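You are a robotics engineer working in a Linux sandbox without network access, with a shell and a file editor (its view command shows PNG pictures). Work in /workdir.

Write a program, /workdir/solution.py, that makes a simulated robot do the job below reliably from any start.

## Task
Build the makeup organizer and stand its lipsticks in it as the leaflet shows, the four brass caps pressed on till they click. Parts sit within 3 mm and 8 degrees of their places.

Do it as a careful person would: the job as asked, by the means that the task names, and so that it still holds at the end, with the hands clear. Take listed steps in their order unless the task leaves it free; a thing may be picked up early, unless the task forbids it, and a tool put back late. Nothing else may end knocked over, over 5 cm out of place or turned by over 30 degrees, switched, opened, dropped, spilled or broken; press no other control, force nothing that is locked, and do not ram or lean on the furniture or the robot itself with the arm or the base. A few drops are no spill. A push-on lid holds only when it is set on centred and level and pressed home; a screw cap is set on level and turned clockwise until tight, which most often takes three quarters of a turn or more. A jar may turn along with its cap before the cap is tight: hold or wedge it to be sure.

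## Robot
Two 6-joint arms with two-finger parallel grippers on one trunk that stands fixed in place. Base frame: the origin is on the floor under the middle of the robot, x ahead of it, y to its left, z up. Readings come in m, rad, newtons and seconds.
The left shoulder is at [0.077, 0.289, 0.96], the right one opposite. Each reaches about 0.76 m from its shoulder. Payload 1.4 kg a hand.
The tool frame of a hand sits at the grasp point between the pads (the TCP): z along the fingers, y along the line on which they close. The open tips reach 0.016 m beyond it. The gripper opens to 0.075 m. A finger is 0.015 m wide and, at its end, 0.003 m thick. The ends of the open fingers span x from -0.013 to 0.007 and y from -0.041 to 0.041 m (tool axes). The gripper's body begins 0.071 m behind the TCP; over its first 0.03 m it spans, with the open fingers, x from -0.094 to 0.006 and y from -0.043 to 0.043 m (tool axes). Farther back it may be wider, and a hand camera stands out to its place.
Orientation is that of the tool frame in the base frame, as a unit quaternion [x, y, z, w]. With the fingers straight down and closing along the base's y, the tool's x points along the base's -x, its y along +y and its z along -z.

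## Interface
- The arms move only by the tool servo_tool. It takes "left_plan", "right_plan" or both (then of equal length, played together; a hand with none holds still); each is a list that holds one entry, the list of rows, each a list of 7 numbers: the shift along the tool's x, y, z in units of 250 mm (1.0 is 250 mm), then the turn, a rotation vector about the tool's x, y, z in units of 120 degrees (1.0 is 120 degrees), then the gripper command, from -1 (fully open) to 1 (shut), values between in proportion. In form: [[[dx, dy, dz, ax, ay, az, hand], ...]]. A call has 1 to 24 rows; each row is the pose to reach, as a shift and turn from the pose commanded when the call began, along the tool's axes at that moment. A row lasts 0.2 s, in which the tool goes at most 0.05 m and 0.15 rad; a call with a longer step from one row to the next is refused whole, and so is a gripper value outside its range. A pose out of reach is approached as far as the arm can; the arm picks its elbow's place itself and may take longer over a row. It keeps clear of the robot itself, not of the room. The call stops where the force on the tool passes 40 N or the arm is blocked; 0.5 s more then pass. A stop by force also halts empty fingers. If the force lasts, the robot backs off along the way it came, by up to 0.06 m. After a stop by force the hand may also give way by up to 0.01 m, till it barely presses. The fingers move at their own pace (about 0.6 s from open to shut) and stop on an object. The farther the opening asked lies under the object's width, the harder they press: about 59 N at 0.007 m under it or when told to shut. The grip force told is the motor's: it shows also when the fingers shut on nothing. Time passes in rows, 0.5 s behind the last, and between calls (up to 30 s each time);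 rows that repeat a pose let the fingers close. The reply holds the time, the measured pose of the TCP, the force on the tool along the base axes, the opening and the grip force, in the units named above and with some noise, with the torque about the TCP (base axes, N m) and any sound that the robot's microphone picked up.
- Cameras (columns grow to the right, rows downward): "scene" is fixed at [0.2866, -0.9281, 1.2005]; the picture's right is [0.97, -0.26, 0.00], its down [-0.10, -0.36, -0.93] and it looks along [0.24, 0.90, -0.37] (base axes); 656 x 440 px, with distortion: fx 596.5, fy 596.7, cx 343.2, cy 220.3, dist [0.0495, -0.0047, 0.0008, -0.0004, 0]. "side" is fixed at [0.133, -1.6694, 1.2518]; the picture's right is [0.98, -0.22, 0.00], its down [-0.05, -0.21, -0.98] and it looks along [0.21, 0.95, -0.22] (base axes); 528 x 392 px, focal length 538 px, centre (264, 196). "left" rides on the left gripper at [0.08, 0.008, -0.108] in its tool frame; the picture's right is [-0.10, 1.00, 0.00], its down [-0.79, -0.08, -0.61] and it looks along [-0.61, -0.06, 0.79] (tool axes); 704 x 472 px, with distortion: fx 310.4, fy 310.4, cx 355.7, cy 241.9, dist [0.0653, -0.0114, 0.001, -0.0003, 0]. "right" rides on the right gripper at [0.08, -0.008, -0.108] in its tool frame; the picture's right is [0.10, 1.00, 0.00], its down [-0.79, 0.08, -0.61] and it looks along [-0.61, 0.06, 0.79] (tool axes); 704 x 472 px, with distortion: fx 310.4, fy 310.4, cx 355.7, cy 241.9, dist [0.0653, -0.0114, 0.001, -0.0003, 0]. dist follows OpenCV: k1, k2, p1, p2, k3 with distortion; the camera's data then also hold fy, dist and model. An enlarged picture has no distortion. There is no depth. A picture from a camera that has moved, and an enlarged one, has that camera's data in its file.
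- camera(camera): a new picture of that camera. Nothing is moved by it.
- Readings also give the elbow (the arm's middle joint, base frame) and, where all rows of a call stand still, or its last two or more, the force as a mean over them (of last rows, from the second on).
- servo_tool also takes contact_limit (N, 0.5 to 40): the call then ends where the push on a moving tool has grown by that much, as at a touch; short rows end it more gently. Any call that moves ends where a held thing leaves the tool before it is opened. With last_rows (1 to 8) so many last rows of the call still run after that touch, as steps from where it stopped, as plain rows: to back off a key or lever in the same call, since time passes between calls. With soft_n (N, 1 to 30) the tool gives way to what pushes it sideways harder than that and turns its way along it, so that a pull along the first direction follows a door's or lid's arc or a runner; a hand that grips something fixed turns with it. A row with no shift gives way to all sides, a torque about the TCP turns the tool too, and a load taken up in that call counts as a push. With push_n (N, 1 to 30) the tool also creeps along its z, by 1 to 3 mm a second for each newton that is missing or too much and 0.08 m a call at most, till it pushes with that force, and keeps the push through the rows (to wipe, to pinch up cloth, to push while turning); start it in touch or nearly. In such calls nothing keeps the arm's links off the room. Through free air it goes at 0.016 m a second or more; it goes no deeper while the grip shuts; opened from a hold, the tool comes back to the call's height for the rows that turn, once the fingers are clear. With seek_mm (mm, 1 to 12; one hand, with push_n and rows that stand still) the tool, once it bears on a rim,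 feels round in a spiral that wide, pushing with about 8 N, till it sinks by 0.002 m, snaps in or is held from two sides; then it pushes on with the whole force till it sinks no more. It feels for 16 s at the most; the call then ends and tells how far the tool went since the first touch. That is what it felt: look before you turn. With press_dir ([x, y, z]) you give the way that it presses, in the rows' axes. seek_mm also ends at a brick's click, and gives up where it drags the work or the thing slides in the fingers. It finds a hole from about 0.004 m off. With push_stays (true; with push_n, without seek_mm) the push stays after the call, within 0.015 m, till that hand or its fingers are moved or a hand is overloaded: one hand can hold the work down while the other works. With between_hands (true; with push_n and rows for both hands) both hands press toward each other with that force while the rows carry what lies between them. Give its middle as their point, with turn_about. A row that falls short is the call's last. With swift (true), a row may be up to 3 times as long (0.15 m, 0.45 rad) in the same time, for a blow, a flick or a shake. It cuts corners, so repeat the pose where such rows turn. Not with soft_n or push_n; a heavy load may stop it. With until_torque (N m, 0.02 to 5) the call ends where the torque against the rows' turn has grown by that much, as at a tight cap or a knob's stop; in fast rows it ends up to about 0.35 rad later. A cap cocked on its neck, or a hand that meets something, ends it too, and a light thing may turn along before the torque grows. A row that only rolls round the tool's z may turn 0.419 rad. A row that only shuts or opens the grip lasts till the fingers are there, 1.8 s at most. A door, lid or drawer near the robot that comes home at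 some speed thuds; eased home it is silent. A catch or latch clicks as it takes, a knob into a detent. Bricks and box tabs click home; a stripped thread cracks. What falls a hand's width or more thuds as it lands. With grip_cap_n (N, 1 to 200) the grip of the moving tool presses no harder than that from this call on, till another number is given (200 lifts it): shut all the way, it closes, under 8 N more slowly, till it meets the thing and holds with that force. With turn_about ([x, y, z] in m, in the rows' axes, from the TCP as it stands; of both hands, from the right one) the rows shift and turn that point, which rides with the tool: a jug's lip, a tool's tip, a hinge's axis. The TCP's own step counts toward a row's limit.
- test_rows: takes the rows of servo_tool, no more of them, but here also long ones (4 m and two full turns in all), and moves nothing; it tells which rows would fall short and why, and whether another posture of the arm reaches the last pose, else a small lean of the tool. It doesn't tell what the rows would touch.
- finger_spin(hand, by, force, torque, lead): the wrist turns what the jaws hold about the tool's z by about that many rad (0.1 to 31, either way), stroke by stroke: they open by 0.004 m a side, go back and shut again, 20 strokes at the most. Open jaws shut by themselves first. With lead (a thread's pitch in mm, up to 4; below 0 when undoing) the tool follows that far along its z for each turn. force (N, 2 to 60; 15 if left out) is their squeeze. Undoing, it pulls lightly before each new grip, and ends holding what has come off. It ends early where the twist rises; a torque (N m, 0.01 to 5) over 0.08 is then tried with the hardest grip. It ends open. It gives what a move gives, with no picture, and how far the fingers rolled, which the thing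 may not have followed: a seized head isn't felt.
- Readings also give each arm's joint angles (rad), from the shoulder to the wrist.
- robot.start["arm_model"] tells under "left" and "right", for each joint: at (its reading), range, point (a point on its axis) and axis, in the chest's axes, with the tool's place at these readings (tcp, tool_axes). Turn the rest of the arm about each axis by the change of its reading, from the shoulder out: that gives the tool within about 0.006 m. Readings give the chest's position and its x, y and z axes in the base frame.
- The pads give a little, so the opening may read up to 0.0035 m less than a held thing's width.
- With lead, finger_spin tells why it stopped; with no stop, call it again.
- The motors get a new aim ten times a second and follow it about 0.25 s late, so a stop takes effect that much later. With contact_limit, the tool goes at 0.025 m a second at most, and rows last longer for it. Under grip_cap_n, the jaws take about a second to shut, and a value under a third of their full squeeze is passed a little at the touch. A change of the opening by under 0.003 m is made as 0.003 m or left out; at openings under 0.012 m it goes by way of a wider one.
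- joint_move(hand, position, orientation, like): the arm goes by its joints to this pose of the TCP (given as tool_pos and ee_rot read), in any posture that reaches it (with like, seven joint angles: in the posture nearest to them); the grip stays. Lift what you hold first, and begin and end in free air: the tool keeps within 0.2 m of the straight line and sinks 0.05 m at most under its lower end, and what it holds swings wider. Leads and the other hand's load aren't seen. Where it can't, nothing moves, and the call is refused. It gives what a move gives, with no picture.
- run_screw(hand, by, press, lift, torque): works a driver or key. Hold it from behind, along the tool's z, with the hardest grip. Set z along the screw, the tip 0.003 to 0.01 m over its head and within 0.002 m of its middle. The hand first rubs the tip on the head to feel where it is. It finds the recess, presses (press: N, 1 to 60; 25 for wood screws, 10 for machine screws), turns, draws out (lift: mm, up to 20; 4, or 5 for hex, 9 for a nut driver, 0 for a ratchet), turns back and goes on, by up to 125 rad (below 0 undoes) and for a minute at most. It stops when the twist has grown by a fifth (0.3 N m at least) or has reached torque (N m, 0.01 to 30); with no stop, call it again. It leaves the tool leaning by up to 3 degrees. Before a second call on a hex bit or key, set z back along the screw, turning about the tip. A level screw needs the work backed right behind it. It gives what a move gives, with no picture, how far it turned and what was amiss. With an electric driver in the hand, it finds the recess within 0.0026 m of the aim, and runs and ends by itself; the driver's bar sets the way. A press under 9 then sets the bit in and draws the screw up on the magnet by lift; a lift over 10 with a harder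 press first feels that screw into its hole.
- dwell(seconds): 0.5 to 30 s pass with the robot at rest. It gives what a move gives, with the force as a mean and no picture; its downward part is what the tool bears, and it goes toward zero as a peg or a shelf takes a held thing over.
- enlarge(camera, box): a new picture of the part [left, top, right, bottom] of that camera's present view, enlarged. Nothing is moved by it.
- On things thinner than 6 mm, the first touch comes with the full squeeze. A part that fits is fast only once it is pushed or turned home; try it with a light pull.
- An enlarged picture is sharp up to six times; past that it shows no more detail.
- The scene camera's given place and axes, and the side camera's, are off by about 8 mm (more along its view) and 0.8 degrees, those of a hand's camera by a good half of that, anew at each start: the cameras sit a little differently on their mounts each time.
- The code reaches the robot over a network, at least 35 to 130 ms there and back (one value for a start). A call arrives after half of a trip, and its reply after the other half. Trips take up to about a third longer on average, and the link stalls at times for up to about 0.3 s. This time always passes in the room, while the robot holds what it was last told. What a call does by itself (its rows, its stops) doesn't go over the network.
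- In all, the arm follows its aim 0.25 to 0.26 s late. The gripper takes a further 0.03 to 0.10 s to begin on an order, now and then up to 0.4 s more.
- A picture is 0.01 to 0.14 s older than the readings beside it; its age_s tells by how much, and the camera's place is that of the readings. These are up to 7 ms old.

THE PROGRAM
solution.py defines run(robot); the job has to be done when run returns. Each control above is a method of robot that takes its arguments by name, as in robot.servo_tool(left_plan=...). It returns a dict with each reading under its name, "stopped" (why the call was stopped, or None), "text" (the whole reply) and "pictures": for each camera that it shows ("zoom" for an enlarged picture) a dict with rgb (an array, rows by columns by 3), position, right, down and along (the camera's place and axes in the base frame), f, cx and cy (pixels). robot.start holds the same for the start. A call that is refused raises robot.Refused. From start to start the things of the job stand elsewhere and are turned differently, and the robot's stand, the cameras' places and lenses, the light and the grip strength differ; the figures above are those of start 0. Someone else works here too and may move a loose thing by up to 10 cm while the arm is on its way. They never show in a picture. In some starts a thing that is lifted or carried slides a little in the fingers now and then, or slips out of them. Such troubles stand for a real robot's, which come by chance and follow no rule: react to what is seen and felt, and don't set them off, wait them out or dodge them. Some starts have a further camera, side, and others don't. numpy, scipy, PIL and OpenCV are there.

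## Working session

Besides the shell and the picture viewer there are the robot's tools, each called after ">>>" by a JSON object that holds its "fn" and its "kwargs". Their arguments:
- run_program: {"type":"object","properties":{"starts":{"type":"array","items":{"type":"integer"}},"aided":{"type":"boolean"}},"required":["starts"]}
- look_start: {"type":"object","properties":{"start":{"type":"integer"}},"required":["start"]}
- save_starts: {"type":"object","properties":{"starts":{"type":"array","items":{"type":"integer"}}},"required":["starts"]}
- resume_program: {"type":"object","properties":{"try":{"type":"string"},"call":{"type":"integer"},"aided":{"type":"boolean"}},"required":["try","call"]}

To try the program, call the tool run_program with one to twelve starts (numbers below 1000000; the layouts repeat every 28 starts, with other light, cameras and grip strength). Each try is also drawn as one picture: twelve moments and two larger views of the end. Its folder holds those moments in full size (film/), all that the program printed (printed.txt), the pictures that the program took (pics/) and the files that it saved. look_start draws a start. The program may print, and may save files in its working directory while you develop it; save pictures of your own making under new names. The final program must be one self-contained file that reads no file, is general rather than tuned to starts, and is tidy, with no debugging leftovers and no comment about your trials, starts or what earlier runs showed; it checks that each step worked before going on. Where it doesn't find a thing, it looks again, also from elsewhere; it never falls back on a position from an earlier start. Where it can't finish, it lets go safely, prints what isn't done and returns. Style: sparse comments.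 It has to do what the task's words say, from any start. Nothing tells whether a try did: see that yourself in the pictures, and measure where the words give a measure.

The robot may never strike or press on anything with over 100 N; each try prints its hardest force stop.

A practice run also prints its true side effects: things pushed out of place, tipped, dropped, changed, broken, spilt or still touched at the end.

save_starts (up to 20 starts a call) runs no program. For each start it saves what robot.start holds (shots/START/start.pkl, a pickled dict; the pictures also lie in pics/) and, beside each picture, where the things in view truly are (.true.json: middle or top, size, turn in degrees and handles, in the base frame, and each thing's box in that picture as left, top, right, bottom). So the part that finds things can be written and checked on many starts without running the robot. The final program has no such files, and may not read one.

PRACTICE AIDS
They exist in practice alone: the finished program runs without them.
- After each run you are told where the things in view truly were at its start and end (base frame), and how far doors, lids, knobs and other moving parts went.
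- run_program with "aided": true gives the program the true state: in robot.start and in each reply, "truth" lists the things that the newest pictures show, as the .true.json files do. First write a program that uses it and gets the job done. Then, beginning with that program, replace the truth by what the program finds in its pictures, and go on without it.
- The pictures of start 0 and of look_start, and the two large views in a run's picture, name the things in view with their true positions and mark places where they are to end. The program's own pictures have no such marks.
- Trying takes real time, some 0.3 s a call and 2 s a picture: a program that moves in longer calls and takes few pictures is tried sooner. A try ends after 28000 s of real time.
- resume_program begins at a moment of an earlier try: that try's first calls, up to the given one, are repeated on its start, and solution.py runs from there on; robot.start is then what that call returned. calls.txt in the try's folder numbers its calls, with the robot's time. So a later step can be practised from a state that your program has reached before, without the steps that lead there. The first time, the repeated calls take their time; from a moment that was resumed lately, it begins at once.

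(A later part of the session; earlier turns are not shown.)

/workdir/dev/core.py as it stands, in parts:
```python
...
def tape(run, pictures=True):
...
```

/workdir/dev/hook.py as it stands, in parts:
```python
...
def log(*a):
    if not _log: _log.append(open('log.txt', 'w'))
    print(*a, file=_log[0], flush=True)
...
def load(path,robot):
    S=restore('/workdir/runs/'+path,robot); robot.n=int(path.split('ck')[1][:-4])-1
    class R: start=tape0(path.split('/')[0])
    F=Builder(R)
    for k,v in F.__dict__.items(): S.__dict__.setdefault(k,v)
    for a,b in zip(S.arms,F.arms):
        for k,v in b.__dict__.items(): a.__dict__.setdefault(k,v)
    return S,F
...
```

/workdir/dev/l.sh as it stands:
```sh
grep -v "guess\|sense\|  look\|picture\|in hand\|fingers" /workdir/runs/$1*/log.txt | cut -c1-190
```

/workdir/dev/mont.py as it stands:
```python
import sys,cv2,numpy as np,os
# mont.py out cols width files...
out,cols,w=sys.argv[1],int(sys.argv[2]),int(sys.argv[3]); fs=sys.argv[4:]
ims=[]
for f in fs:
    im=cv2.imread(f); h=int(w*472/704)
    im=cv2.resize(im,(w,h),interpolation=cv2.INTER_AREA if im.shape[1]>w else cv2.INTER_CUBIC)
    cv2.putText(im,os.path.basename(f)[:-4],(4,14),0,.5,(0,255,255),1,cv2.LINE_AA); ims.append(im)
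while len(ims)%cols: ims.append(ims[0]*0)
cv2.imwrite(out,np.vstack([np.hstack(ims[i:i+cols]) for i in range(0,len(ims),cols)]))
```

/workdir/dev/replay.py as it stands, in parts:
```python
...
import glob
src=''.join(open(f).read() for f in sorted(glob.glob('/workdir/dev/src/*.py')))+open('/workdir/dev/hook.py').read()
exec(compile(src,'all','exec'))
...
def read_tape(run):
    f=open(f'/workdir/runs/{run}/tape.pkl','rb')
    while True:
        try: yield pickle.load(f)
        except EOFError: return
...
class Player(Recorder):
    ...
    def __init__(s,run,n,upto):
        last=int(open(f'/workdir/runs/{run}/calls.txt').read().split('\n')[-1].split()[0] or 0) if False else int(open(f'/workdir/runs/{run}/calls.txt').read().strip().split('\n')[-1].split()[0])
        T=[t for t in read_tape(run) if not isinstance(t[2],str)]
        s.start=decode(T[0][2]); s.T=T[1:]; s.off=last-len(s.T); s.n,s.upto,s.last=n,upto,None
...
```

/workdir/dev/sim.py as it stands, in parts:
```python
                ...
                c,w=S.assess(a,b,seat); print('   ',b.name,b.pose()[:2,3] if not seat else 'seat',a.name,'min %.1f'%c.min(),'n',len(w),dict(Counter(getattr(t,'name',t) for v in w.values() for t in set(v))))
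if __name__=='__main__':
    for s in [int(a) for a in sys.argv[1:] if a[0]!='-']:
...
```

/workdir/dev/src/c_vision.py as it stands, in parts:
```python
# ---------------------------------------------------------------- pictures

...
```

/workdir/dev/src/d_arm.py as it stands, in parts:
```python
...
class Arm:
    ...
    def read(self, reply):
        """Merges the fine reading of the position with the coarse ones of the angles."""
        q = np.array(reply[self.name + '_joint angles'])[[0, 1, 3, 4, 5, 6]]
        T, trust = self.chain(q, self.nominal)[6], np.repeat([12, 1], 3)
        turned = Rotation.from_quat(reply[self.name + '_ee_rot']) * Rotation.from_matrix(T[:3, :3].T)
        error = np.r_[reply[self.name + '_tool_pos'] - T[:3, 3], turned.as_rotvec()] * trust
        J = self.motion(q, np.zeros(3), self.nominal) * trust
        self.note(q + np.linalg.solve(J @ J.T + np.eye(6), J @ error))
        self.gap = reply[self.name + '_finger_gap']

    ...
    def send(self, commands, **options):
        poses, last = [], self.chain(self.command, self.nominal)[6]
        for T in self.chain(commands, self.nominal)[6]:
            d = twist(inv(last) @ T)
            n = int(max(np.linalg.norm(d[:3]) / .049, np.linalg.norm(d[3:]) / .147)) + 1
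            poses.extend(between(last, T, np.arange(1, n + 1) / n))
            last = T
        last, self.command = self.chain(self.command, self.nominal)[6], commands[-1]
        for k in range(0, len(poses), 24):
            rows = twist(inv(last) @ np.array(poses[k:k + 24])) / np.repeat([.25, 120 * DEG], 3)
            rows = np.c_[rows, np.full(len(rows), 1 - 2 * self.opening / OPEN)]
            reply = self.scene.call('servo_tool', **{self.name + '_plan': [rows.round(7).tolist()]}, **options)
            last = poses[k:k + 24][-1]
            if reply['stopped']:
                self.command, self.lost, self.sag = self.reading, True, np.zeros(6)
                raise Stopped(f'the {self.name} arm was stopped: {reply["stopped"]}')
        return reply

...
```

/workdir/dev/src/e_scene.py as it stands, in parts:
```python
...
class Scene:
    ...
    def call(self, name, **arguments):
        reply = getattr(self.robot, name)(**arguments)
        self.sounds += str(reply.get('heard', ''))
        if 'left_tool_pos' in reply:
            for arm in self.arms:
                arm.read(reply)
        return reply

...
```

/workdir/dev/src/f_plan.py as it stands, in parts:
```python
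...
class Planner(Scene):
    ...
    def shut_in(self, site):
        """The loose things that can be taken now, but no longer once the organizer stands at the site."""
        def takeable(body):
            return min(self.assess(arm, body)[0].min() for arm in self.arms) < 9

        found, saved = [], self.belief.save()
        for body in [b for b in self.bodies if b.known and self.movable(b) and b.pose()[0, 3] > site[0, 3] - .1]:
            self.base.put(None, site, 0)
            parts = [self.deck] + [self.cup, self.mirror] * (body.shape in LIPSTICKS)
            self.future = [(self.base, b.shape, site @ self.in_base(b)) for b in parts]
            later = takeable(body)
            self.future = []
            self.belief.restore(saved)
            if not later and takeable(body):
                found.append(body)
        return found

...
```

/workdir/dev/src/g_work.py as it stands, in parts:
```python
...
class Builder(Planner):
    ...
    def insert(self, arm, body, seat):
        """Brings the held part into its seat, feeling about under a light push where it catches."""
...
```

```bash
cd /workdir; cat > dev/moves.py <<'E'
# prints how the true poses changed over a run: moves.py run [from to] [name]
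import sys,pickle,numpy as np
def truths(run):
    f=open(f'/workdir/runs/{run}/tape.pkl','rb'); T=[]
    while True:
        try: n,k,r=pickle.load(f)
        except EOFError: break
        if isinstance(r,dict): r.pop('pictures'); T.append((n,k,r))
    last=int(open(f'/workdir/runs/{run}/calls.txt').read().strip().split('\n')[-1].split()[0])
    return [(last-len(T)+1+i,*t) for i,t in enumerate(T)]
if __name__=='__main__':
    run=sys.argv[1]; a,b=(int(sys.argv[2]),int(sys.argv[3])) if len(sys.argv)>3 else (0,9999); name=sys.argv[4] if len(sys.argv)>4 else ''
    known={}
    for i,n,k,r in truths(run):
        out=[]
        for t in r.get('truth',[]):
            L=known.setdefault(t['name'],[]); v=np.r_[t['centre'],t['yaw'],t['tilt']]
            if not any(abs(v-u)[:3].max()<.0015 and abs(v-u)[3:].max()<2 for u in L):
                L.append(v)
                if name in t['name']: out.append('%s %d %d %d y%d t%d'%(t['name'].replace('bamboo ','').replace('organizer ','').replace('small pink ','')[:12],*(v[:3]*1000),*v[3:]))
        if out and a<=i<=b and i: print(i,' | '.join(out))
E
sh dev/l.sh 021_start15 | head -24;  python dev/moves.py 021_start15; sh dev/l.sh 021_start14/ | tail -70 | head -45
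```

```text
leaflet [ 0.73  0.05 -1.36] 218.7361130565405
leaflet [ 0.74  0.06 -1.37] 15608.602668762207
missing []
missing []
missing []
missing []
CHECKPOINT 23  cpu 27 rss 244
site: stay 79.2 best 79.2 ideal 28.0
plan wall right row 7 tilt 35 skew 0 0 cost 0.4 0.4 0.9 seat []
took wall miss 0.9 gap 7.2 41.0
   watch [ 0.31  1.32 38.74  0.05  0.36 -0.55] sd [0.1  0.61 0.24 0.17 0.11 0.1 ]
   watch [-2.26 15.59 28.12  3.99  0.55 -0.23] sd [0.09 0.56 0.24 0.19 0.1  0.09]
   scene [-2.3  17.54 27.46  4.25  0.59 -0.36] sd [0.08 0.08 0.09 0.08 0.09 0.07]
   watch [-2.44 18.39 27.95  4.25  0.45 -0.16] sd [0.09 0.37 0.17 0.15 0.1  0.09]
   scene [-2.44 18.37 27.62  4.11  0.49 -0.17] sd [0.08 0.07 0.09 0.08 0.09 0.07]
   insert 0 [-2.02  8.4  18.03  1.94  0.43  0.04]
   insert 1 [-2.4  -2.25 17.07 -0.6   0.42  0.16]
   insert 2 [-3.49 -3.14 16.36 -0.59  0.56 -0.06]
   insert 3 [-2.21 -4.3  16.15 -0.91  0.18  0.05]
   refit wall
   watch [-2.26 10.33 21.36 15.35  0.27 -0.41] sd [0.11 0.39 0.32 0.15 0.11 0.11]
   scene [-2.26 10.33 21.36 15.35  0.27 -0.41] sd [0.11 0.39 0.32 0.15 0.11 0.11]
TROUBLE out of the right arm's reach
TROUBLE out of the right arm's reach
32 wall panel 479 -269 802 y-101 t0
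34 wall panel 619 -148 814 y-85 t1
36 wall panel 630 -144 803 y-84 t4
42 wall panel 632 -144 803 y-84 t4
51 wall panel 631 -144 801 y-84 t7
52 wall panel 628 -144 795 y-84 t15
53 wall panel 619 -145 794 y-84 t13
55 wall panel 617 -145 794 y-84 t13grep: /workdir/runs/021_start14/*/log.txt: No such file or directory
```

```bash
cd /workdir; cat > dev/arm.py <<'E'
# arm.py run side from to : commanded end pose (accumulated) against readings
import sys; sys.path.insert(0,'/workdir/dev')
from moves import truths
import numpy as np
np.set_printoptions(precision=3, suppress=True, linewidth=220)
run,side,a,b=sys.argv[1],sys.argv[2],int(sys.argv[3]),int(sys.argv[4])
for i,n,k,r in truths(run):
    if a<=i<=b and n not in('camera','enlarge'):
        p=k.get(side+'_plan'); 
        if n=='servo_tool' and p is None: continue
        print(i,n[:5],len(p[0]) if p else '',(np.array(p[0][-1][:6])*np.repeat([250,120],3)).round(1) if p else '','q',np.array(r[side+'_joint angles']),'p',np.array(r[side+'_tool_pos']),'F',r[side+'_force'],'gap',r[side+'_finger_gap'],[l for l in r['text'].replace(';','\n').split('\n') if 'short' in l and 'divider' not in l or 'reach' in l][:2] or '')
E
python dev/arm.py 021_start15 right 33 56; python - <<'E'
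import sys; sys.path.insert(0,'/workdir/dev')
from moves import truths
T=truths('021_start15')
print(T[36][3]['text'][:1500]); print(T[0][3]['arm_model']['right'])
E
```

```text
34 servo 16 [-71.4 151.8  72.8 -10.5   1.7 -13.9] q [0.295 0.867 0.    1.229 0.379 1.684 0.188] p [ 0.616 -0.142  0.844] F [1.4, 0.2, 2.0] gap 0.0072 
36 servo 8 [18.9 -2.7 22.   0.6 -0.1 -1. ] q [0.298 0.885 0.    1.271 0.271 1.693 0.183] p [ 0.625 -0.14   0.833] F [-2.2, -0.8, 4.3] gap 0.0072 
37 servo 3 [ 5.7 -5.3  1.6 -0.2  1.3  0.4] q [0.291 0.885 0.    1.272 0.269 1.686 0.176] p [ 0.625 -0.143  0.833] F [-4.7, -1.5, 4.7] gap 0.0072 
38 servo 3 [ 4.9  7.   0.7 -0.3  0.6  0.1] q [0.297 0.885 0.    1.276 0.258 1.688 0.18 ] p [ 0.625 -0.139  0.832] F [-2.7, -1.5, 5.0] gap 0.0072 
39 servo 3 [ 3.8 -0.5  1.3  0.1  0.6 -0.1] q [0.298 0.885 0.    1.276 0.258 1.688 0.18 ] p [ 0.625 -0.139  0.832] F [1.2, -0.3, 6.7] gap 0.0072 
42 servo 7 [-1.6  0.7 -1.2 -0.3  0.7 -0.9] q [0.298 0.894 0.    1.255 0.278 1.686 0.173] p [ 0.626 -0.138  0.832] F [-2.7, -1.0, 5.5] gap 0.0072 
43 servo 3 [11.3 -7.8  3.1  0.6  1.7  1.1] q [0.291 0.894 0.    1.257 0.276 1.686 0.18 ] p [ 0.627 -0.141  0.832] F [3.6, 1.3, 8.0] gap 0.0072 
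44 servo 3 [ 5.5  5.5  0.3 -0.3  0.8 -1.4] q [0.298 0.894 0.    1.257 0.276 1.686 0.176] p [ 0.626 -0.138  0.831] F [-2.2, -1.2, 7.4] gap 0.0072 
45 servo 3 [ 3.2 -7.1  1.5  0.4  0.7  0.5] q [0.291 0.894 0.    1.26  0.272 1.684 0.175] p [ 0.627 -0.141  0.831] F [3.9, 1.9, 6.9] gap 0.0072 
48 servo 3 [ 5.2 -0.4  1.2  0.   1.  -0.1] q [0.291 0.894 0.    1.26  0.271 1.684 0.175] p [ 0.627 -0.141  0.831] F [1.9, 0.5, 8.1] gap 0.0072 
49 servo 3 [ 4.2 -0.5  0.9  0.1  0.8 -0.1] q [0.291 0.894 0.    1.26  0.272 1.684 0.175] p [ 0.626 -0.142  0.831] F [-2.2, 0.6, 7.9] gap 0.0072 
50 servo 3 [ 4.1 -0.4  0.9  0.1  0.8 -0.1] q [0.291 0.895 0.    1.26  0.274 1.684 0.175] p [ 0.626 -0.141  0.83 ] F [-0.3, 0.3, 8.9] gap 0.0072 
51 servo 3 [ 4.  -0.4  0.9  0.1  0.8 -0.1] q [0.293 0.895 0.    1.26  0.283 1.682 0.175] p [ 0.624 -0.141  0.828] F [-4.7, -0.8, 7.9] gap 0.0072 
52 servo 16 [ 7.7 -0.4  7.6  0.1  0.6 -0.1] q [0.291 0.902 0.    1.267 0.293 1.677 0.175] p [ 0.619 -0.142  0.822] F [-0.3, 1.5, 11.5] gap 0.0072 
53 servo 22 [ -4.2   5.6 -11.4  -0.2   0.8  -0.7] q [0.297 0.901 0.    1.251 0.354 1.669 0.178] p [ 0.61  -0.141  0.821] F [-5.8, -1.8, 7.4] gap 0.0072 
54 servo 22 [ 4.  -0.4  2.1  0.1  0.6 -0.1] q [0.298 0.897 0.    1.258 0.349 1.672 0.185] p [ 0.609 -0.14   0.82 ] F [-7.4, -2.7, 8.4] gap 0.0072 
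55 servo 22 [ 3.8 -0.4  1.9  0.1  0.6 -0.1] q [0.298 0.901 0.    1.255 0.358 1.676 0.18 ] p [ 0.608 -0.141  0.819] F [-6.3, -2.6, 9.0] gap 0.0072 
56 servo 5 [-10.9  -7.5   1.    0.8  -2.7   0.9] q [0.295 0.899 0.    1.255 0.354 1.679 0.18 ] p [ 0.61  -0.144  0.82 ] F [2.2, 1.6, 11.1] gap 0.0072 
time_s: 86.6
left_tool_pos: [0.3166, 0.4818, 1.0073]
left_ee_rot: [-0.328, 0.937, 0.033, 0.116]
left_force: [1.6, 0.7, 0.7]
left_mean force: [1.8, 1.14, 0.5]
left_moment: [-0.02, 0.03, -0.03]
left_finger_gap: 0.0
left_grasp_force: 39.6
left_joint angles: [-0.625, 0.11, 0.0, 1.587, 1.204, 1.569, 0.051]
left_elbow: [0.1002, 0.3289, 1.222]
right_tool_pos: [0.6245, -0.1396, 0.833]
right_ee_rot: [-0.032, 0.934, 0.027, 0.354]
right_force: [-2.2, -0.8, 4.3]
right_mean force: [-3.55, -1.52, 4.64]
right_moment: [0.06, 0.02, -0.01]
right_finger_gap: 0.0072
right_grasp_force: 41.2
right_joint angles: [0.298, 0.885, 0.0, 1.271, 0.271, 1.693, 0.183]
right_elbow: [0.2739, -0.2339, 1.127]
right joints allow a turn about the tool's z of: [1.92, -2.269]
chest position: [-0.0001, -0.0001, 0.9601]
chest axes: [[1.0, 0.0, 0.0001], [0.0, 1.0, 0.0], [-0.0001, 0.0, 1.0]]
{'at': [-0.65921, 0.0747, 0.0, 1.7743, 1.28962, 1.58266, -0.65694], 'range': [[-2.58309, 3.01942], [-1.53589, 2.05949], [0.0, 0.0], [0.03491, 3.05433], [-1.53589, 1.53589], [0.03491, 3.10669], [-2.05949, 2.05949]], 'point': [[0.06, -0.3, -0.0409], [0.0758, -0.3122, 0.0], [0.0758, -0.3122, 0.0], [0.0914, -0.3243, 0.2633], [0.2907, -0.4787, 0.2537], [0.322, -0.503, 0.1798], [0.2906, -0.4792, 0.1444]], 'axis': [[0.0, 0.0, 1.0], [0.6125, 0.7905, 0.0], [0.0, 0.0, 0.0], [0.6125, 0.7905, 0.0], [0.6125, 0.7905, 0.0], [-0.7905, 0.6125, -0.0029], [-0.005, -0.0112, -0.9999]], 'slides': [False, False, False, False, False, False, False], 'tcp': [0.246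, -0.4806, 0.0136], 'tool_axes': [[-1.0, 0.0024, 0.0049], [0.0023, 0.9999, -0.0112], [-0.005, -0.0112, -0.9999]]}
```

```bash
cd /workdir; cat > dev/l.sh <<'E'
# l.sh run [from to]: the log between two call numbers
awk -v a=${2:-0} -v b=${3:-99999} '/picture|CHECKPOINT/{n=$2} n>=a&&n<=b&&!/guess|sense|  look|picture|in hand|fingers|^missing|^leaflet|^END|CHECKPOINT/{print n": "$0}' /workdir/runs/$1/log.txt | sed -E 's/ sd \[.*//; s/([0-9]\.[0-9])[0-9]+/\1/g; s/ +/ /g' | cut -c1-150
E
sh dev/l.sh 021_start14 | grep -v "scene\|watch\|insert 0" | head -70;  python dev/moves.py 021_start14 | cut -c1-150 | head -70
```

```text
14: refit drawer
23: site: stay 130.6 best 25.7 ideal 25.2 left base [ 0.4 -0. ] -80 ['orange lipstick', 'cap']
23: plan orange lipstick left row 5 tilt 20 skew 0 0 cost 0.2 0.2 7.0 park [0.4 0.5] 0 []
25: faint orange lipstick
27: took orange lipstick miss 1.4 gap 19.6 21.1
36: faint orange lipstick
39: faint orange lipstick
43: insert 1 [ 0.2 0.5 1.7 -0.0 -0.1 -0. ]
43: insert 2 [ 0.1 0.5 1.6 0.1 0.0 -0. ]
43: insert 3 [-0.5 -1.0 1.3 -0.0 0.1 0. ]
43: faint orange lipstick
53: insert 1 [-0.7 -0.3 1.7 0.1 0.0 -0. ]
53: insert 2 [-0.2 -0.6 1.7 0.1 0.0 -0. ]
53: insert 3 [ 0.7 -2.2 1.5 0.2 -0.0 0. ]
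53: faint orange lipstick
64: insert 1 [-0.8 1.2 1.8 0.2 -0.1 0. ]
64: insert 2 [-1.3 -0.3 2.2 -0.0 0.3 0. ]
64: insert 3 [-0.2 -3.1 1.5 -0.2 0.1 0. ]
64: faint orange lipstick
77: faint orange lipstick
79: insert 1 [-1.1 0.4 2.5 0.3 0.2 -0. ]
79: insert 2 [-0.8 -0.4 2.3 0.2 0.0 -0. ]
79: insert 3 [-0.5 -2.9 2.6 0.0 0.2 -0. ]
79: TROUBLE the orange lipstick did not go in
79: refit drawer
94: faint orange lipstick
96: insert 1 [ 0.0 -0.3 2.0 -0.1 -0.2 -0. ]
96: insert 2 [ 1.1 -0.9 2.3 -0.0 -0.1 -0. ]
96: insert 3 [ 1.0 -0.7 2.5 0.1 0.0 -0. ]
96: faint orange lipstick
107: insert 1 [ 1.7 -0.5 1.6 0.1 -0.1 0. ]
107: insert 2 [ 1.7 0.1 1.1 0.0 -0.3 0. ]
118: placed orange lipstick [ 0.4 1.4 2.6 -0.2 -1.5 -0. ]
118: site: stay 130.3 best 25.9 ideal 25.4 left base [ 0.4 -0. ] -90 ['orange lipstick', 'cap']
118: plan orange lipstick left row 4 tilt 10 skew 0 0 cost 0.2 0.2 7.1 park [0.3 0.5] 0 []
122: took orange lipstick miss 1.1 gap 19.5 21.7
122: faint orange lipstick
136: insert 1 [ 0.3 0.2 3.4 0.1 -0.2 0. ]
136: insert 2 [ 0.2 1.2 2.9 0.4 -0.2 0. ]
136: insert 3 [ 0.8 -1.4 3.4 -0.1 -0.2 -0. ]
146: insert 1 [ 1.0 -0.9 3. 0.2 -0.1 0. ]
146: insert 2 [ 0.8 -0.3 2.9 0.3 -0.1 0. ]
146: insert 3 [ 1.4 -2.6 3.0 0.1 -0.0 0. ]
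159: insert 1 [ 0.8 1.6 3.6 0.3 -0.2 0. ]
159: insert 2 [-0.4 0.7 3.3 0.1 -0.0 0. ]
159: insert 3 [ 0.7 0.1 3.1 0.2 -0.3 0. ]
172: insert 1 [ 0.6 2.2 3.6 0.3 -0.2 0. ]
172: insert 2 [ 1.0 0.9 3.0 0.5 -0.2 0. ]
172: insert 3 [ 2.8 0.2 3.4 0.5 -0.2 0. ]
172: TROUBLE the orange lipstick did not go in
172: refit drawer
184: faint base
189: faint purple lipstick
199: placed orange lipstick [-1. 1.1 0.7 0.4 -0.0 0. ]
199: site: stay 130.3 best 25.5 ideal 25.0 left base [ 0.4 -0.0] -90 ['orange lipstick', 'cap']
199: plan orange lipstick left row 6 tilt 28 skew 0 0 cost 0.2 0.4 7.2 park [0.5 0.2] 0 []
199: faint orange lipstick
201: faint orange lipstick
203: took orange lipstick miss 1.4 gap 19.5 21.6
210: faint orange lipstick
224: placed orange lipstick [ 0.7 0.9 2.5 -0.4 -2.0 -0.0]
224: site: stay 130.4 best 24.2 ideal 23.8 left base [ 0.4 -0.0] -90 ['cap']
224: plan cap right row 4 tilt 10 skew 0 0 cost 0.4 0.4 5.0 park [ 0.4 -0.5] 0 []
224: missed cap 1
228: missed cap 0
229: TROUBLE the cap is not where it was
231: refit drawer
233: site: stay 130.0 best 24.6 ideal 24.2 left base [ 0.4 -0. ] -90 ['cap']
233: plan cap right row 5 tilt 20 skew 0 0 cost 0.5 0.4 5.0 park [ 0.4 -0.5] 0 []
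237: took cap miss 0.7 gap 13.2 37.5
32 orange lipst 391 59 808 y-93 t1
34 orange lipst 394 557 850 y-19 t2
35 orange lipst 393 555 809 y-19 t2
37 orange lipst 392 553 781 y-19 t2
38 orange lipst 394 555 781 y-19 t2
41 orange lipst 394 553 782 y-19 t3
45 orange lipst 392 553 778 y-19 t3
46 orange lipst 394 552 778 y-19 t3
60 orange lipst 394 550 778 y-19 t4
62 orange lipst 394 552 780 y-19 t4
65 orange lipst 391 550 779 y-19 t4
74 orange lipst 391 555 782 y-19 t4
78 orange lipst 392 553 780 y-19 t4
84 orange lipst 393 547 778 y-20 t4
85 orange lipst 392 550 805 y-19 t4
86 orange lipst 394 63 867 y-19 t4
87 orange lipst 390 57 815 y-19 t4
89 orange lipst 392 57 780 y-19 t3
90 orange lipst 395 54 781 y-19 t2
91 orange lipst 392 57 778 y-19 t2
98 orange lipst 394 56 780 y-18 t3
101 orange lipst 394 56 778 y-18 t3
102 orange lipst 392 55 778 y-19 t3
108 orange lipst 393 56 782 y-17 t3
109 orange lipst 392 58 780 y-17 t4
112 orange lipst 393 58 778 y-16 t4
116 orange lipst 393 58 778 y-17 t0
126 orange lipst 393 58 807 y-17 t0
128 orange lipst 369 554 860 y73 t1
129 orange lipst 368 557 808 y74 t1
131 orange lipst 368 556 780 y74 t1
137 orange lipst 367 555 778 y75 t2
138 orange lipst 369 556 778 y75 t2
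142 orange lipst 368 558 778 y75 t2
152 orange lipst 371 554 778 y75 t2
154 orange lipst 372 552 778 y74 t2
156 orange lipst 371 556 779 y75 t2
162 orange lipst 369 558 780 y75 t2
181 orange lipst 370 557 804 y75 t2
182 orange lipst 395 64 837 y74 t1
183 orange lipst 393 61 817 y74 t1
185 orange lipst 393 59 781 y67 t1
186 orange lipst 393 59 779 y67 t1
191 orange lipst 391 62 780 y67 t1
197 orange lipst 391 59 778 y67 t0
207 orange lipst 393 59 808 y67 t1
209 orange lipst 566 209 808 y157 t2
211 orange lipst 565 209 779 y158 t3
212 orange lipst 568 209 780 y158 t2
214 orange lipst 567 209 783 y158 t3
216 orange lipst 569 209 786 y158 t3
218 orange lipst 567 208 781 y157 t4
220 orange lipst 568 208 778 y157 t3
222 orange lipst 566 209 778 y157 t0
268 base 483 -50 780 y-24 t0
269 base 453 -35 780 y-50 t0
270 base 421 -20 781 y-75 t1
271 base 409 -11 781 y-86 t1
285 wall panel 446 -250 802 y-97 t0
287 wall panel 417 -111 819 y-86 t0
289 wall panel 414 -112 789 y-86 t0
290 wall panel 415 -111 786 y-86 t0
291 wall panel 416 -111 789 y-86 t0
298 wall panel 417 -110 786 y-86 t0
299 wall panel 416 -110 778 y-86 t0
300 wall panel 416 -110 776 y-86 t0
314 wall panel 441 -295 804 y-97 t0
316 wall panel 406 -10 819 y-86 t0
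318 wall panel 408 -11 788 y-86 t0
320 wall panel 407 -11 785 y-86 t0
```

```bash
cd /workdir; sh dev/l.sh 021_start14 325 | head -30;  python dev/moves.py 021_start14 325 400| cut -c1-150 | tr '\n' ';'; echo; sh dev/l.sh 021_start2 150 | head -40; python dev/moves.py 021_start2 150 400 wall| cut -c1-150 | tr '\n' ';'
```

```text
326: watch [-0.6 0.1 10.5 0.1 -0.1 0.3]
327: scene [-0.6 0.1 10.6 0.1 -0.1 0.3]
327: insert 0 [ 0.2 0.0 3.4 -0.0 0.0 -0.0]
327: insert 0 [ 0.1 -0. 0.4 0.0 0.1 -0.1]
337: placed wall [ 0.2 0.5 -0.2 0.2 0.2 -0.1]
337: plan wall right row 6 tilt 28 skew 0 0 cost 0.4 0.4 0.7 seat []
341: took wall miss 0.5 gap 7.2 45.4
346: faint drawer
346: refit purple lipstick
349: watch [ 0.8 2.6 40.3 0.0 0.0 -0.2]
354: watch [-5.5 12.4 27.2 3.4 0.9 -0.5]
355: scene [-5.3 12.4 27.4 3.5 0.9 -0.6]
355: refit wall
360: watch [-5.4 13.1 22.3 9.8 1.2 -0.1]
361: scene [-5.4 13.3 22.3 10.0 1.1 -0.0]
361: insert 0 [-5.4 2.2 17.1 0.7 1.3 0.1]
361: insert 1 [-6.7 -2.4 18.0 -0.6 1.6 0.1]
361: insert 2 [-5.3 -3.7 16.9 -0.8 1.5 -0.0]
361: insert 3 [-3.9 -4.7 17.1 -1. 1.2 -0.1]
361: faint drawer
361: refit wall
374: watch [-2.6 10.0 19.3 13.0 1.1 -0.5]
375: scene [-2.7 10.3 19.1 13.2 1.1 -0.4]
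375: TROUBLE out of the right arm's reach
375: TROUBLE out of the right arm's reach
375: TROUBLE out of the right arm's reach
375: TROUBLE out of the right arm's reach
375: TROUBLE out of the right arm's reach
375: TROUBLE out of the right arm's reach
375: TROUBLE out of the right arm's reach
332 wall panel 408 -11 779 y-86 t0;333 wall panel 408 -11 776 y-86 t0;345 wall panel 436 -340 804 y-97 t0;347 wall panel 404 88 830 y-86 t0;348 wall panel 403 88 817 y-86 t0;350 wall panel 411 94 804 y-87 t3;358 wall panel 411 94 801 y-86 t6;359 wall panel 409 94 798 y-86 t10;366 wall panel 408 95 794 y-86 t14;368 wall panel 406 92 794 y-87 t14;
150: refit orange lipstick
152: took wall miss 2.4 gap 7.0 46.7
163: faint drawer
166: watch [-2.0 0.9 43.7 0.1 0.1 -0.1 ]
166: refit drawer
171: watch [-0.9 0.7 10.4 0.4 -0.0 0. ]
172: scene [-0.5 1.2 10.5 0.5 -0.2 0.0]
172: insert 0 [-0.1 -0.2 6. -0.1 0.1 0.0]
172: insert 1 [ 0.6 1.3 -0.5 0.1 0.1 0.1]
182: placed wall [-0.1 -1.3 -0.7 -0.4 0.3 0.4]
182: plan wall left row 41 tilt 59 skew 0 0 cost 3.6 2.4 5.9 seat ['purple lipstick']
182: plan purple lipstick right row 4 tilt 10 skew 0 0 cost 0.2 0.2 6.9 park [ 0.4 -0.3] 0 []
186: took purple lipstick miss 1.0 gap 19.6 21.3
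193: watch [-2.6 -0.8 30.2 -0.0 0.2 0. ]
193: refit cup
193: faint purple lipstick
195: watch [-0.2 0.9 3.8 0.3 -0.3 0. ]
195: insert 0 [-2.4 0.3 0.8 0.0 0.2 -0. ]
203: placed purple lipstick [-2.5 0.1 1.1 0.4 -0.7 0. ]
203: plan wall left row 41 tilt 59 skew 0 0 cost 1.1 2.5 3.5 seat []
207: refit wall
208: refit orange lipstick
210: took wall miss 0.4 gap 7.0 48.8
210: refit orange lipstick
220: watch [ 0.4 -4.8 28.2 0.1 -0.4 -0.1]
225: watch [-0.6 -0.1 10.5 0.4 -0.2 0.1]
226: scene [-0.7 -0.9 10.9 0.4 -0.2 0.1]
226: insert 0 [-6.2 0.5 9.0 0.2 1.5 -0.0]
226: insert 1 [ 1.8 -2.3 4.2 -0.6 -0.2 0.1]
226: insert 0 [ 0.8 0.5 4.0 0.0 -0.0 0.0]
226: insert 1 [ 0.9 0.3 3.7 -0.0 -0.0 -0.0]
226: insert 2 [ 1.5 -0.7 1.8 -0.4 -0.3 0.0]
226: insert 0 [ 1.1 -0.4 0.5 0.0 -0.4 0.2]
226: refit wall
240: placed wall [ 7.3 -4.8 -0.6 -6.8 0.0 -7.7]
240: TROUBLE no way to move the wall
240: TROUBLE no way to move the wall
240: TROUBLE no way to move the wall
240: TROUBLE no way to move the wall
240: SKIP ['wall']
161 wall panel 521 -51 773 y-90 t0;162 wall panel 520 -51 801 y-90 t0 | wall panel 520 -96 773 y-90 t0;164 wall panel 486 57 860 y-1 t1;165 wall panel 486 57 820 y-1 t1;167 wall panel 485 57 788 y-1 t1;168 wall panel 484 57 786 y-1 t1;173 wall panel 483 58 782 y-1 t0;174 wall panel 485 60 788 y-1 t0;175 wall panel 483 59 785 y-1 t0;177 wall panel 484 60 783 y-1 t0;178 wall panel 483 59 776 y-1 t1;179 wall panel 484 59 778 y-1 t0;216 wall panel 519 -95 797 y-90 t1;218 wall panel 496 54 1006 y-163 t20;219 wall panel 584 63 805 y179 t1;221 wall panel 585 58 791 y179 t1;222 wall panel 585 58 789 y179 t0;223 wall panel 585 58 787 y179 t1;228 wall panel 588 58 790 y179 t1;229 wall panel 584 58 783 y179 t0;231 wall panel 590 57 786 y179 t2;232 wall panel 584 60 781 y179 t1;233 wall panel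 584 58 781 y179 t1;235 wall panel 584 61 779 y180 t3;236 wall panel 584 59 779 y179 t3;237 wall panel 584 59 782 y179 t3;
```

```bash
cd /workdir; for s in 1 3 4 6 8 9 10 13 17; do echo "== $s"; sh dev/l.sh 021_start$s | grep -E "site|plan|TROUBLE|EVENT|placed|push |drawer \[" | sed -E 's/ row [0-9]+//; s/skew 0 0 //; s/ seat \[\]//; s/ lipstick//g; s/^([0-9]+): placed[a-z ]*/=>/; s/plan //; s/cost //' | awk '/^=>/{printf " %s",$0; next} {k=$0; sub(/^[0-9]+: /,"",k); if(k!=last) printf "\n%s",substr($0,1,95); last=k}' > /tmp/s$s.txt; done; cat /tmp/s1.txt; cat /tmp/s6.txt
```

```text
== 1
== 3
== 4
== 6
== 8
== 9
== 10
== 13
== 17

23: site: stay 65.7 best 31.7 ideal 31.5 left base [0.4 0.1 ] -70 ['orange', 'cap']
23: orange right tilt 28 0.3 0.2 7.2 park [ 0.4 -0.4] 0 [] =>[ 0.2 -0.7 1.7 1.5 -1.3 0.0]
44: site: stay 64.4 best 30.5 ideal 30.3 left base [0.4 0.1 ] -70 ['cap']
44: cap left tilt 28 0.6 0.5 4.3 park [ 0.3 -0.1] 0 [] =>[-0.6 -1.6 0.2 -0.6 -0.2 -0. ]
70: site: stay 63.2 best 29.3 ideal 29.1 left base [0.4 0.1 ] -70 []
87: site: stay 25.3 best 25.3 ideal 25.3
87: wall right tilt 28 0.2 0.4 0.6 =>[-0.5 -1.7 1.1 -0.3 0.5 0.2]
116: site: stay 25.3 best 25.3 ideal 25.3
116: cap left tilt 0 1.3 0.5 5.2 park [0.4 0.4] 0 [] =>[ 0.6 0.0 1.6 0.1 -0.1 0. ]
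139: site: stay 24.1 best 24.1 ideal 24.1
139: wall right tilt 35 0.4 0.5 0.8 =>[-0.8 -0.2 0.3 -0.5 0.5 0.3]
168: wall right tilt 42 0.5 0.9 1.5 =>[-1.2 0.4 -0.1 -0.3 0.9 0.0]
197: deck left tilt 28 0.3 0.3 0.6 =>[ 0. 0.8 -0.3 0.1 -0.1 0.0]
236: cap left tilt 10 0.4 0.4 0.8 =>[ 0. 0. 0. -0. 0. -0.]
263: cap right tilt 20 0.5 0.6 1.0 =>[ 0. 0. 0. -0. 0. -0.]
294: cap left tilt 20 0.5 0.6 1.1
299: TROUBLE the cap is not where it was
301: cap left tilt 35 0.6 0.7 1.3 =>[ 0. 0. 0. -0. 0. -0.]
334: cap left tilt 28 0.7 0.7 1.3 =>[0. 0. 0. 0. 0. 0.]
361: drawer left tilt 10 0.5 0.3 0.8 =>[ 1.4 -1.2 57.6 -1.7 0.3 0.6]
444: push left tilt 42 0.5 []
454: drawer [ 0.3 -1.0 -0.9 -0.1 -0.6 0.0] [0.1 0.2 0.0 0.0 0.0 0.1]
454: drawer left tilt 10 0.4 0.6 1.0 =>[-0.3 -2.1 60.2 0.7 -0.1 -0.6]
484: push right tilt 42 0.9 []
497: drawer [-1.1 -1.0 1.0 -0.2 0.2 0.0] [0.2 0.2 0.0 0.0 0.0 0.2]
497: long divider right tilt 59 skew -8 6 1.9 2.2 4.1
560: TROUBLE the long divider did not go in =>[-0.8 -0.7 -0.7 -0.5 -0.7 0.5]
594: long divider right tilt 59 skew -0 6 1.3 1.9 3.2 =>[ 0.8 -2.4 -2.4 -0.7 -2.3 2.5]
633: long divider left tilt 10 0.2 0.2 0.3
695: TROUBLE the long divider did not go in
851: short divider right tilt 35 0.4 0.6 1.0
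927: TROUBLE the short divider did not go in
1065: short divider right tilt 42 0.5 0.6 1.1
1068: TROUBLE the short divider is not where it was
1068: cup right tilt 35 0.4 0.4 0.8 =>[-0.2 1.1 0.3 0.0 -0.1 0. ]
1096: mirror left tilt 69 skew 24 9 2.5 1.7 4.2 =>[-1.3 -1.2 0.0 -0.6 0.2 0.0]
1135: purple right tilt 64 1.7 0.9 2.7 =>[ 0.9 -5.4 -0.7 -4.6 0.3 0.0]
1174: purple left tilt 10 0.2 0.2 0.4 =>[-1.7 -3.1 2.2 0.6 -0.4 0. ]
1257: purple left tilt 10 0.2 0.2 0.3 =>[-3.9 -3.4 1.8 0.4 -0.4 0. ]
1286: red left tilt 10 0.4 0.4 0.8 =>[-2.2 -0.3 1.4 -0.0 -1.2 -0. ]
1320: orange right tilt 35 0.3 0.7 1.0 =>[-0.8 -3.3 1.5 1.6 0.6 -0.0]
23: site: stay 84.2 best 84.2 ideal 41.3
23: wall right tilt 35 0.4 0.5 0.9 =>[-2.3 0.3 1.7 -3.3 2.4 0.3]
73: site: stay 84.1 best 41.7 ideal 41.3 right wall [ 0.5 -0.0] -90 ['drawer', 'red', 'cap', 'c
73: cap right tilt 10 0.4 0.4 4.9 park [ 0.4 -0.3] 0 []
76: TROUBLE the cap is not where it was
80: site: stay 84.2 best 41.7 ideal 41.3 right wall [ 0.5 -0.0] -90 ['drawer', 'red', 'cap', 'c
80: cap right tilt 0 0.5 0.4 5.0 park [ 0.4 -0.4 ] 0 [] =>[ 0.3 -0.6 0.7 -0.1 0.0 0. ]
112: site: stay 82.8 best 40.5 ideal 40.1 right wall [ 0.5 -0.0] -90 ['drawer', 'red', 'cap']
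112: cap right tilt 28 0.5 0.5 4.4 park [ 0.4 -0.5] 0 [] =>[ 0.8 -1.8 0.2 0. -0.8 0. ]
137: site: stay 81.6 best 39.3 ideal 38.9 right wall [ 0.5 -0.0] -90 ['drawer', 'red']
137: drawer left tilt 20 0.3 0.3 4.3 park [0.4 0.5 ] 0 [] =>[ 0.6 0.0 -0.4 -0.4 -0.7 -0.8]
167: site: stay 80.5 best 38.1 ideal 37.7 right wall [ 0.5 -0.0] -90 ['red']
167: red right tilt 35 0.3 0.4 7.4 park [ 0.6 -0.3 ] 0 [] =>[-0.7 -0.3 0.3 0.1 -1.0 0. ]
199: site: stay 80.5 best 36.9 ideal 36.5 right wall [ 0.5 -0.0] -90 []
216: site: stay 34.9 best 34.9 ideal 34.9
216: wall right tilt 28 0.3 0.4 0.7 =>[ 0.4 0.0 0.1 -0.0 -0.1 0. ]
250: wall right tilt 42 0.6 0.9 1.5 =>[-0.3 -0.4 0.0 -0.5 0.1 -0.0]
278: deck left tilt 54 2.6 1.7 4.3
295: EVENT 296 598.3 stopped in (left hand): the force on the tool passed its limit at 40 N (th
295: TROUBLE the left arm was stopped: stopped in (left hand): the force on the tool passed its
304: TROUBLE out of the left arm's reach
```

```bash
cd /workdir; sh dev/l.sh 021_start1 497 600 | grep -v "faint\|refit" | head -50; python dev/moves.py 021_start1 497 640 long | sed 's/long divider//' | tr '\n' ';'; python dev/mont.py /tmp/m.png 3 520 $(ls runs/021_start1/o5{0,1,2}*.jpg | head -9)
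```

```text
497: drawer [-1.1 -1.0 1.0 -0.2 0.2 0.0] [0.2 0.2 0.0 0.0 0.0 0.2]
497: plan long divider right row 26 tilt 59 skew -8 6 cost 1.9 2.2 4.1 seat []
501: took long divider miss 1.0 gap 2.1 31.1
510: watch [-1.1 -3.0 34.9 -0.4 0.1 1.6]
512: watch [-1.1 -0.0 24.9 0.3 -0.2 0.6]
513: scene [-1. -0.0 25.8 0.3 0.9 0.6]
513: insert 0 [-1.0 0.7 21.0 0.3 0.2 0.2 ]
513: insert 1 [-0.3 -1.2 20.0 -0.1 -0.0 0.1]
513: insert 2 [-0.3 -1.4 19.1 -0.2 0.0 -0.1]
513: insert 3 [-0.4 -1.8 19.1 -0.6 -0. -0.1]
526: watch [ 0.6 3.2 29.6 0.5 -0.2 0.4]
527: scene [-0.3 3.2 29.9 0.5 0.4 0.4]
532: watch [ 0.2 0.7 24.2 0.3 -0.0 -0.1]
533: scene [ 0.0 0.7 24.5 0.3 0.2 -0.1]
533: insert 0 [-0.4 1.6 21.6 0.3 0.2 -0.2]
533: insert 1 [-0.5 -0.3 21.0 0.0 -0.1 -0.0]
533: insert 2 [-0.5 -0.4 20.5 -0.0 -0.1 0.0]
533: insert 3 [-0.7 -0.8 19.9 -0.2 -0.1 0.0]
546: watch [-0.0 -0.5 26.2 0.0 0.0 0.1]
547: scene [-0.4 -0.5 26.4 0.0 0.3 0.1]
547: insert 0 [-1.8 1.2 22.3 0.5 1.0 0.3]
547: insert 1 [-0.7 -1.4 20.3 0.0 0.2 0.1]
547: insert 0 [-1.0 0.9 20.5 0.3 0.3 0.0]
547: insert 1 [-1.1 -0.2 20.0 0.3 0.2 0.1]
547: insert 2 [-1.6 -1.5 19.9 -0.0 0.4 0.3]
547: insert 3 [-0.9 -1.0 19.1 -0.0 0.1 -0.0]
559: watch [ 1.3 0.4 24.9 -0.1 -0.0 -0.0]
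560: scene [ 0.6 0.4 25.3 -0.1 0.6 -0.1 ]
560: insert 0 [ 0.0 1.2 21.4 0.4 0.0 0.0]
560: insert 1 [-1.2 -1.0 20.8 0.1 -0.0 0.2]
560: insert 2 [-1.2 -1.1 20.3 -0.0 -0.0 0.3]
560: insert 3 [-1.3 -1.1 19.5 -0.0 -0. 0.1]
560: TROUBLE the long divider did not go in
569: watch [ 0.9 0.2 41.3 0.2 -0.3 -0.2]
574: watch [ 2.1 -3.6 12.4 -0.7 -0.2 0.6]
575: scene [ 0.1 -3.5 13.3 -1.1 1.6 0.3]
580: watch [ 1.7 -0.5 11.0 -0.0 -0.2 0.4 ]
581: scene [ 1.1 -0.4 11.1 -0.2 0.0 0.0]
581: insert 0 [-0.9 2.6 10.9 0.7 0.1 0. ]
581: insert 1 [-0.8 -1.0 10.1 -0.2 -0.4 0.0]
581: insert 2 [ 2.7 -4.1 2.2 -0.8 -1.4 -0.2]
581: insert 0 [-0.4 0.3 1.2 0.2 -0.3 0.1]
581: insert 1 [-0.7 -1.6 -0.3 -0.2 -0.1 0.0]
594: placed long divider [-0.8 -0.7 -0.7 -0.5 -0.7 0.5]
594: plan long divider right row 11 tilt 59 skew -0 6 cost 1.3 1.9 3.2 seat []
598: took long divider miss 0.7 gap 2.1 31.1
506  598 -128 763 y-7 t6;507  593 -128 787 y-7 t5;509  428 143 865 y24 t1;511  431 144 855 y23 t1;514  432 142 853 y22 t0;518  432 144 850 y22 t1;519  430 143 850 y22 t0;522  430 142 852 y22 t1;525  433 144 859 y22 t1;534  431 143 857 y22 t1;545  429 142 855 y22 t1;549  434 144 856 y22 t1;567  430 141 864 y22 t1;568  598 -128 804 y-9 t1;570  597 -127 777 y-9 t1;572  599 -126 778 y-9 t1;573  595 -127 775 y-9 t1;576  598 -129 772 y-10 t1;577  599 -129 775 y-10 t1;582  597 -127 773 y-9 t1;584  598 -127 775 y-10 t1;586  601 -126 773 y-10 t2;588  594 -128 765 y-10 t2;589  599 -125 764 y-9 t1;590  597 -126 762 y-10 t1;604  595 -125 762 y-7 t6;605  587 -126 783 y-7 t5;607  428 144 893 y24 t0;610  428 144 858 y25 t1;611  428 143 854 y25 t1;615  429 142 858 y24 t1;616  427 142 850 y24 t0;617  428 141 854 y24 t0;622  430 142 856 y24 t1;624  429 142 850 y24 t1;625  428 140 845 y24 t1;626  428 141 840 y24 t1;627  429 141 837 y24 t1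;628  429 141 833 y24 t1;629  429 142 829 y24 t1;
```

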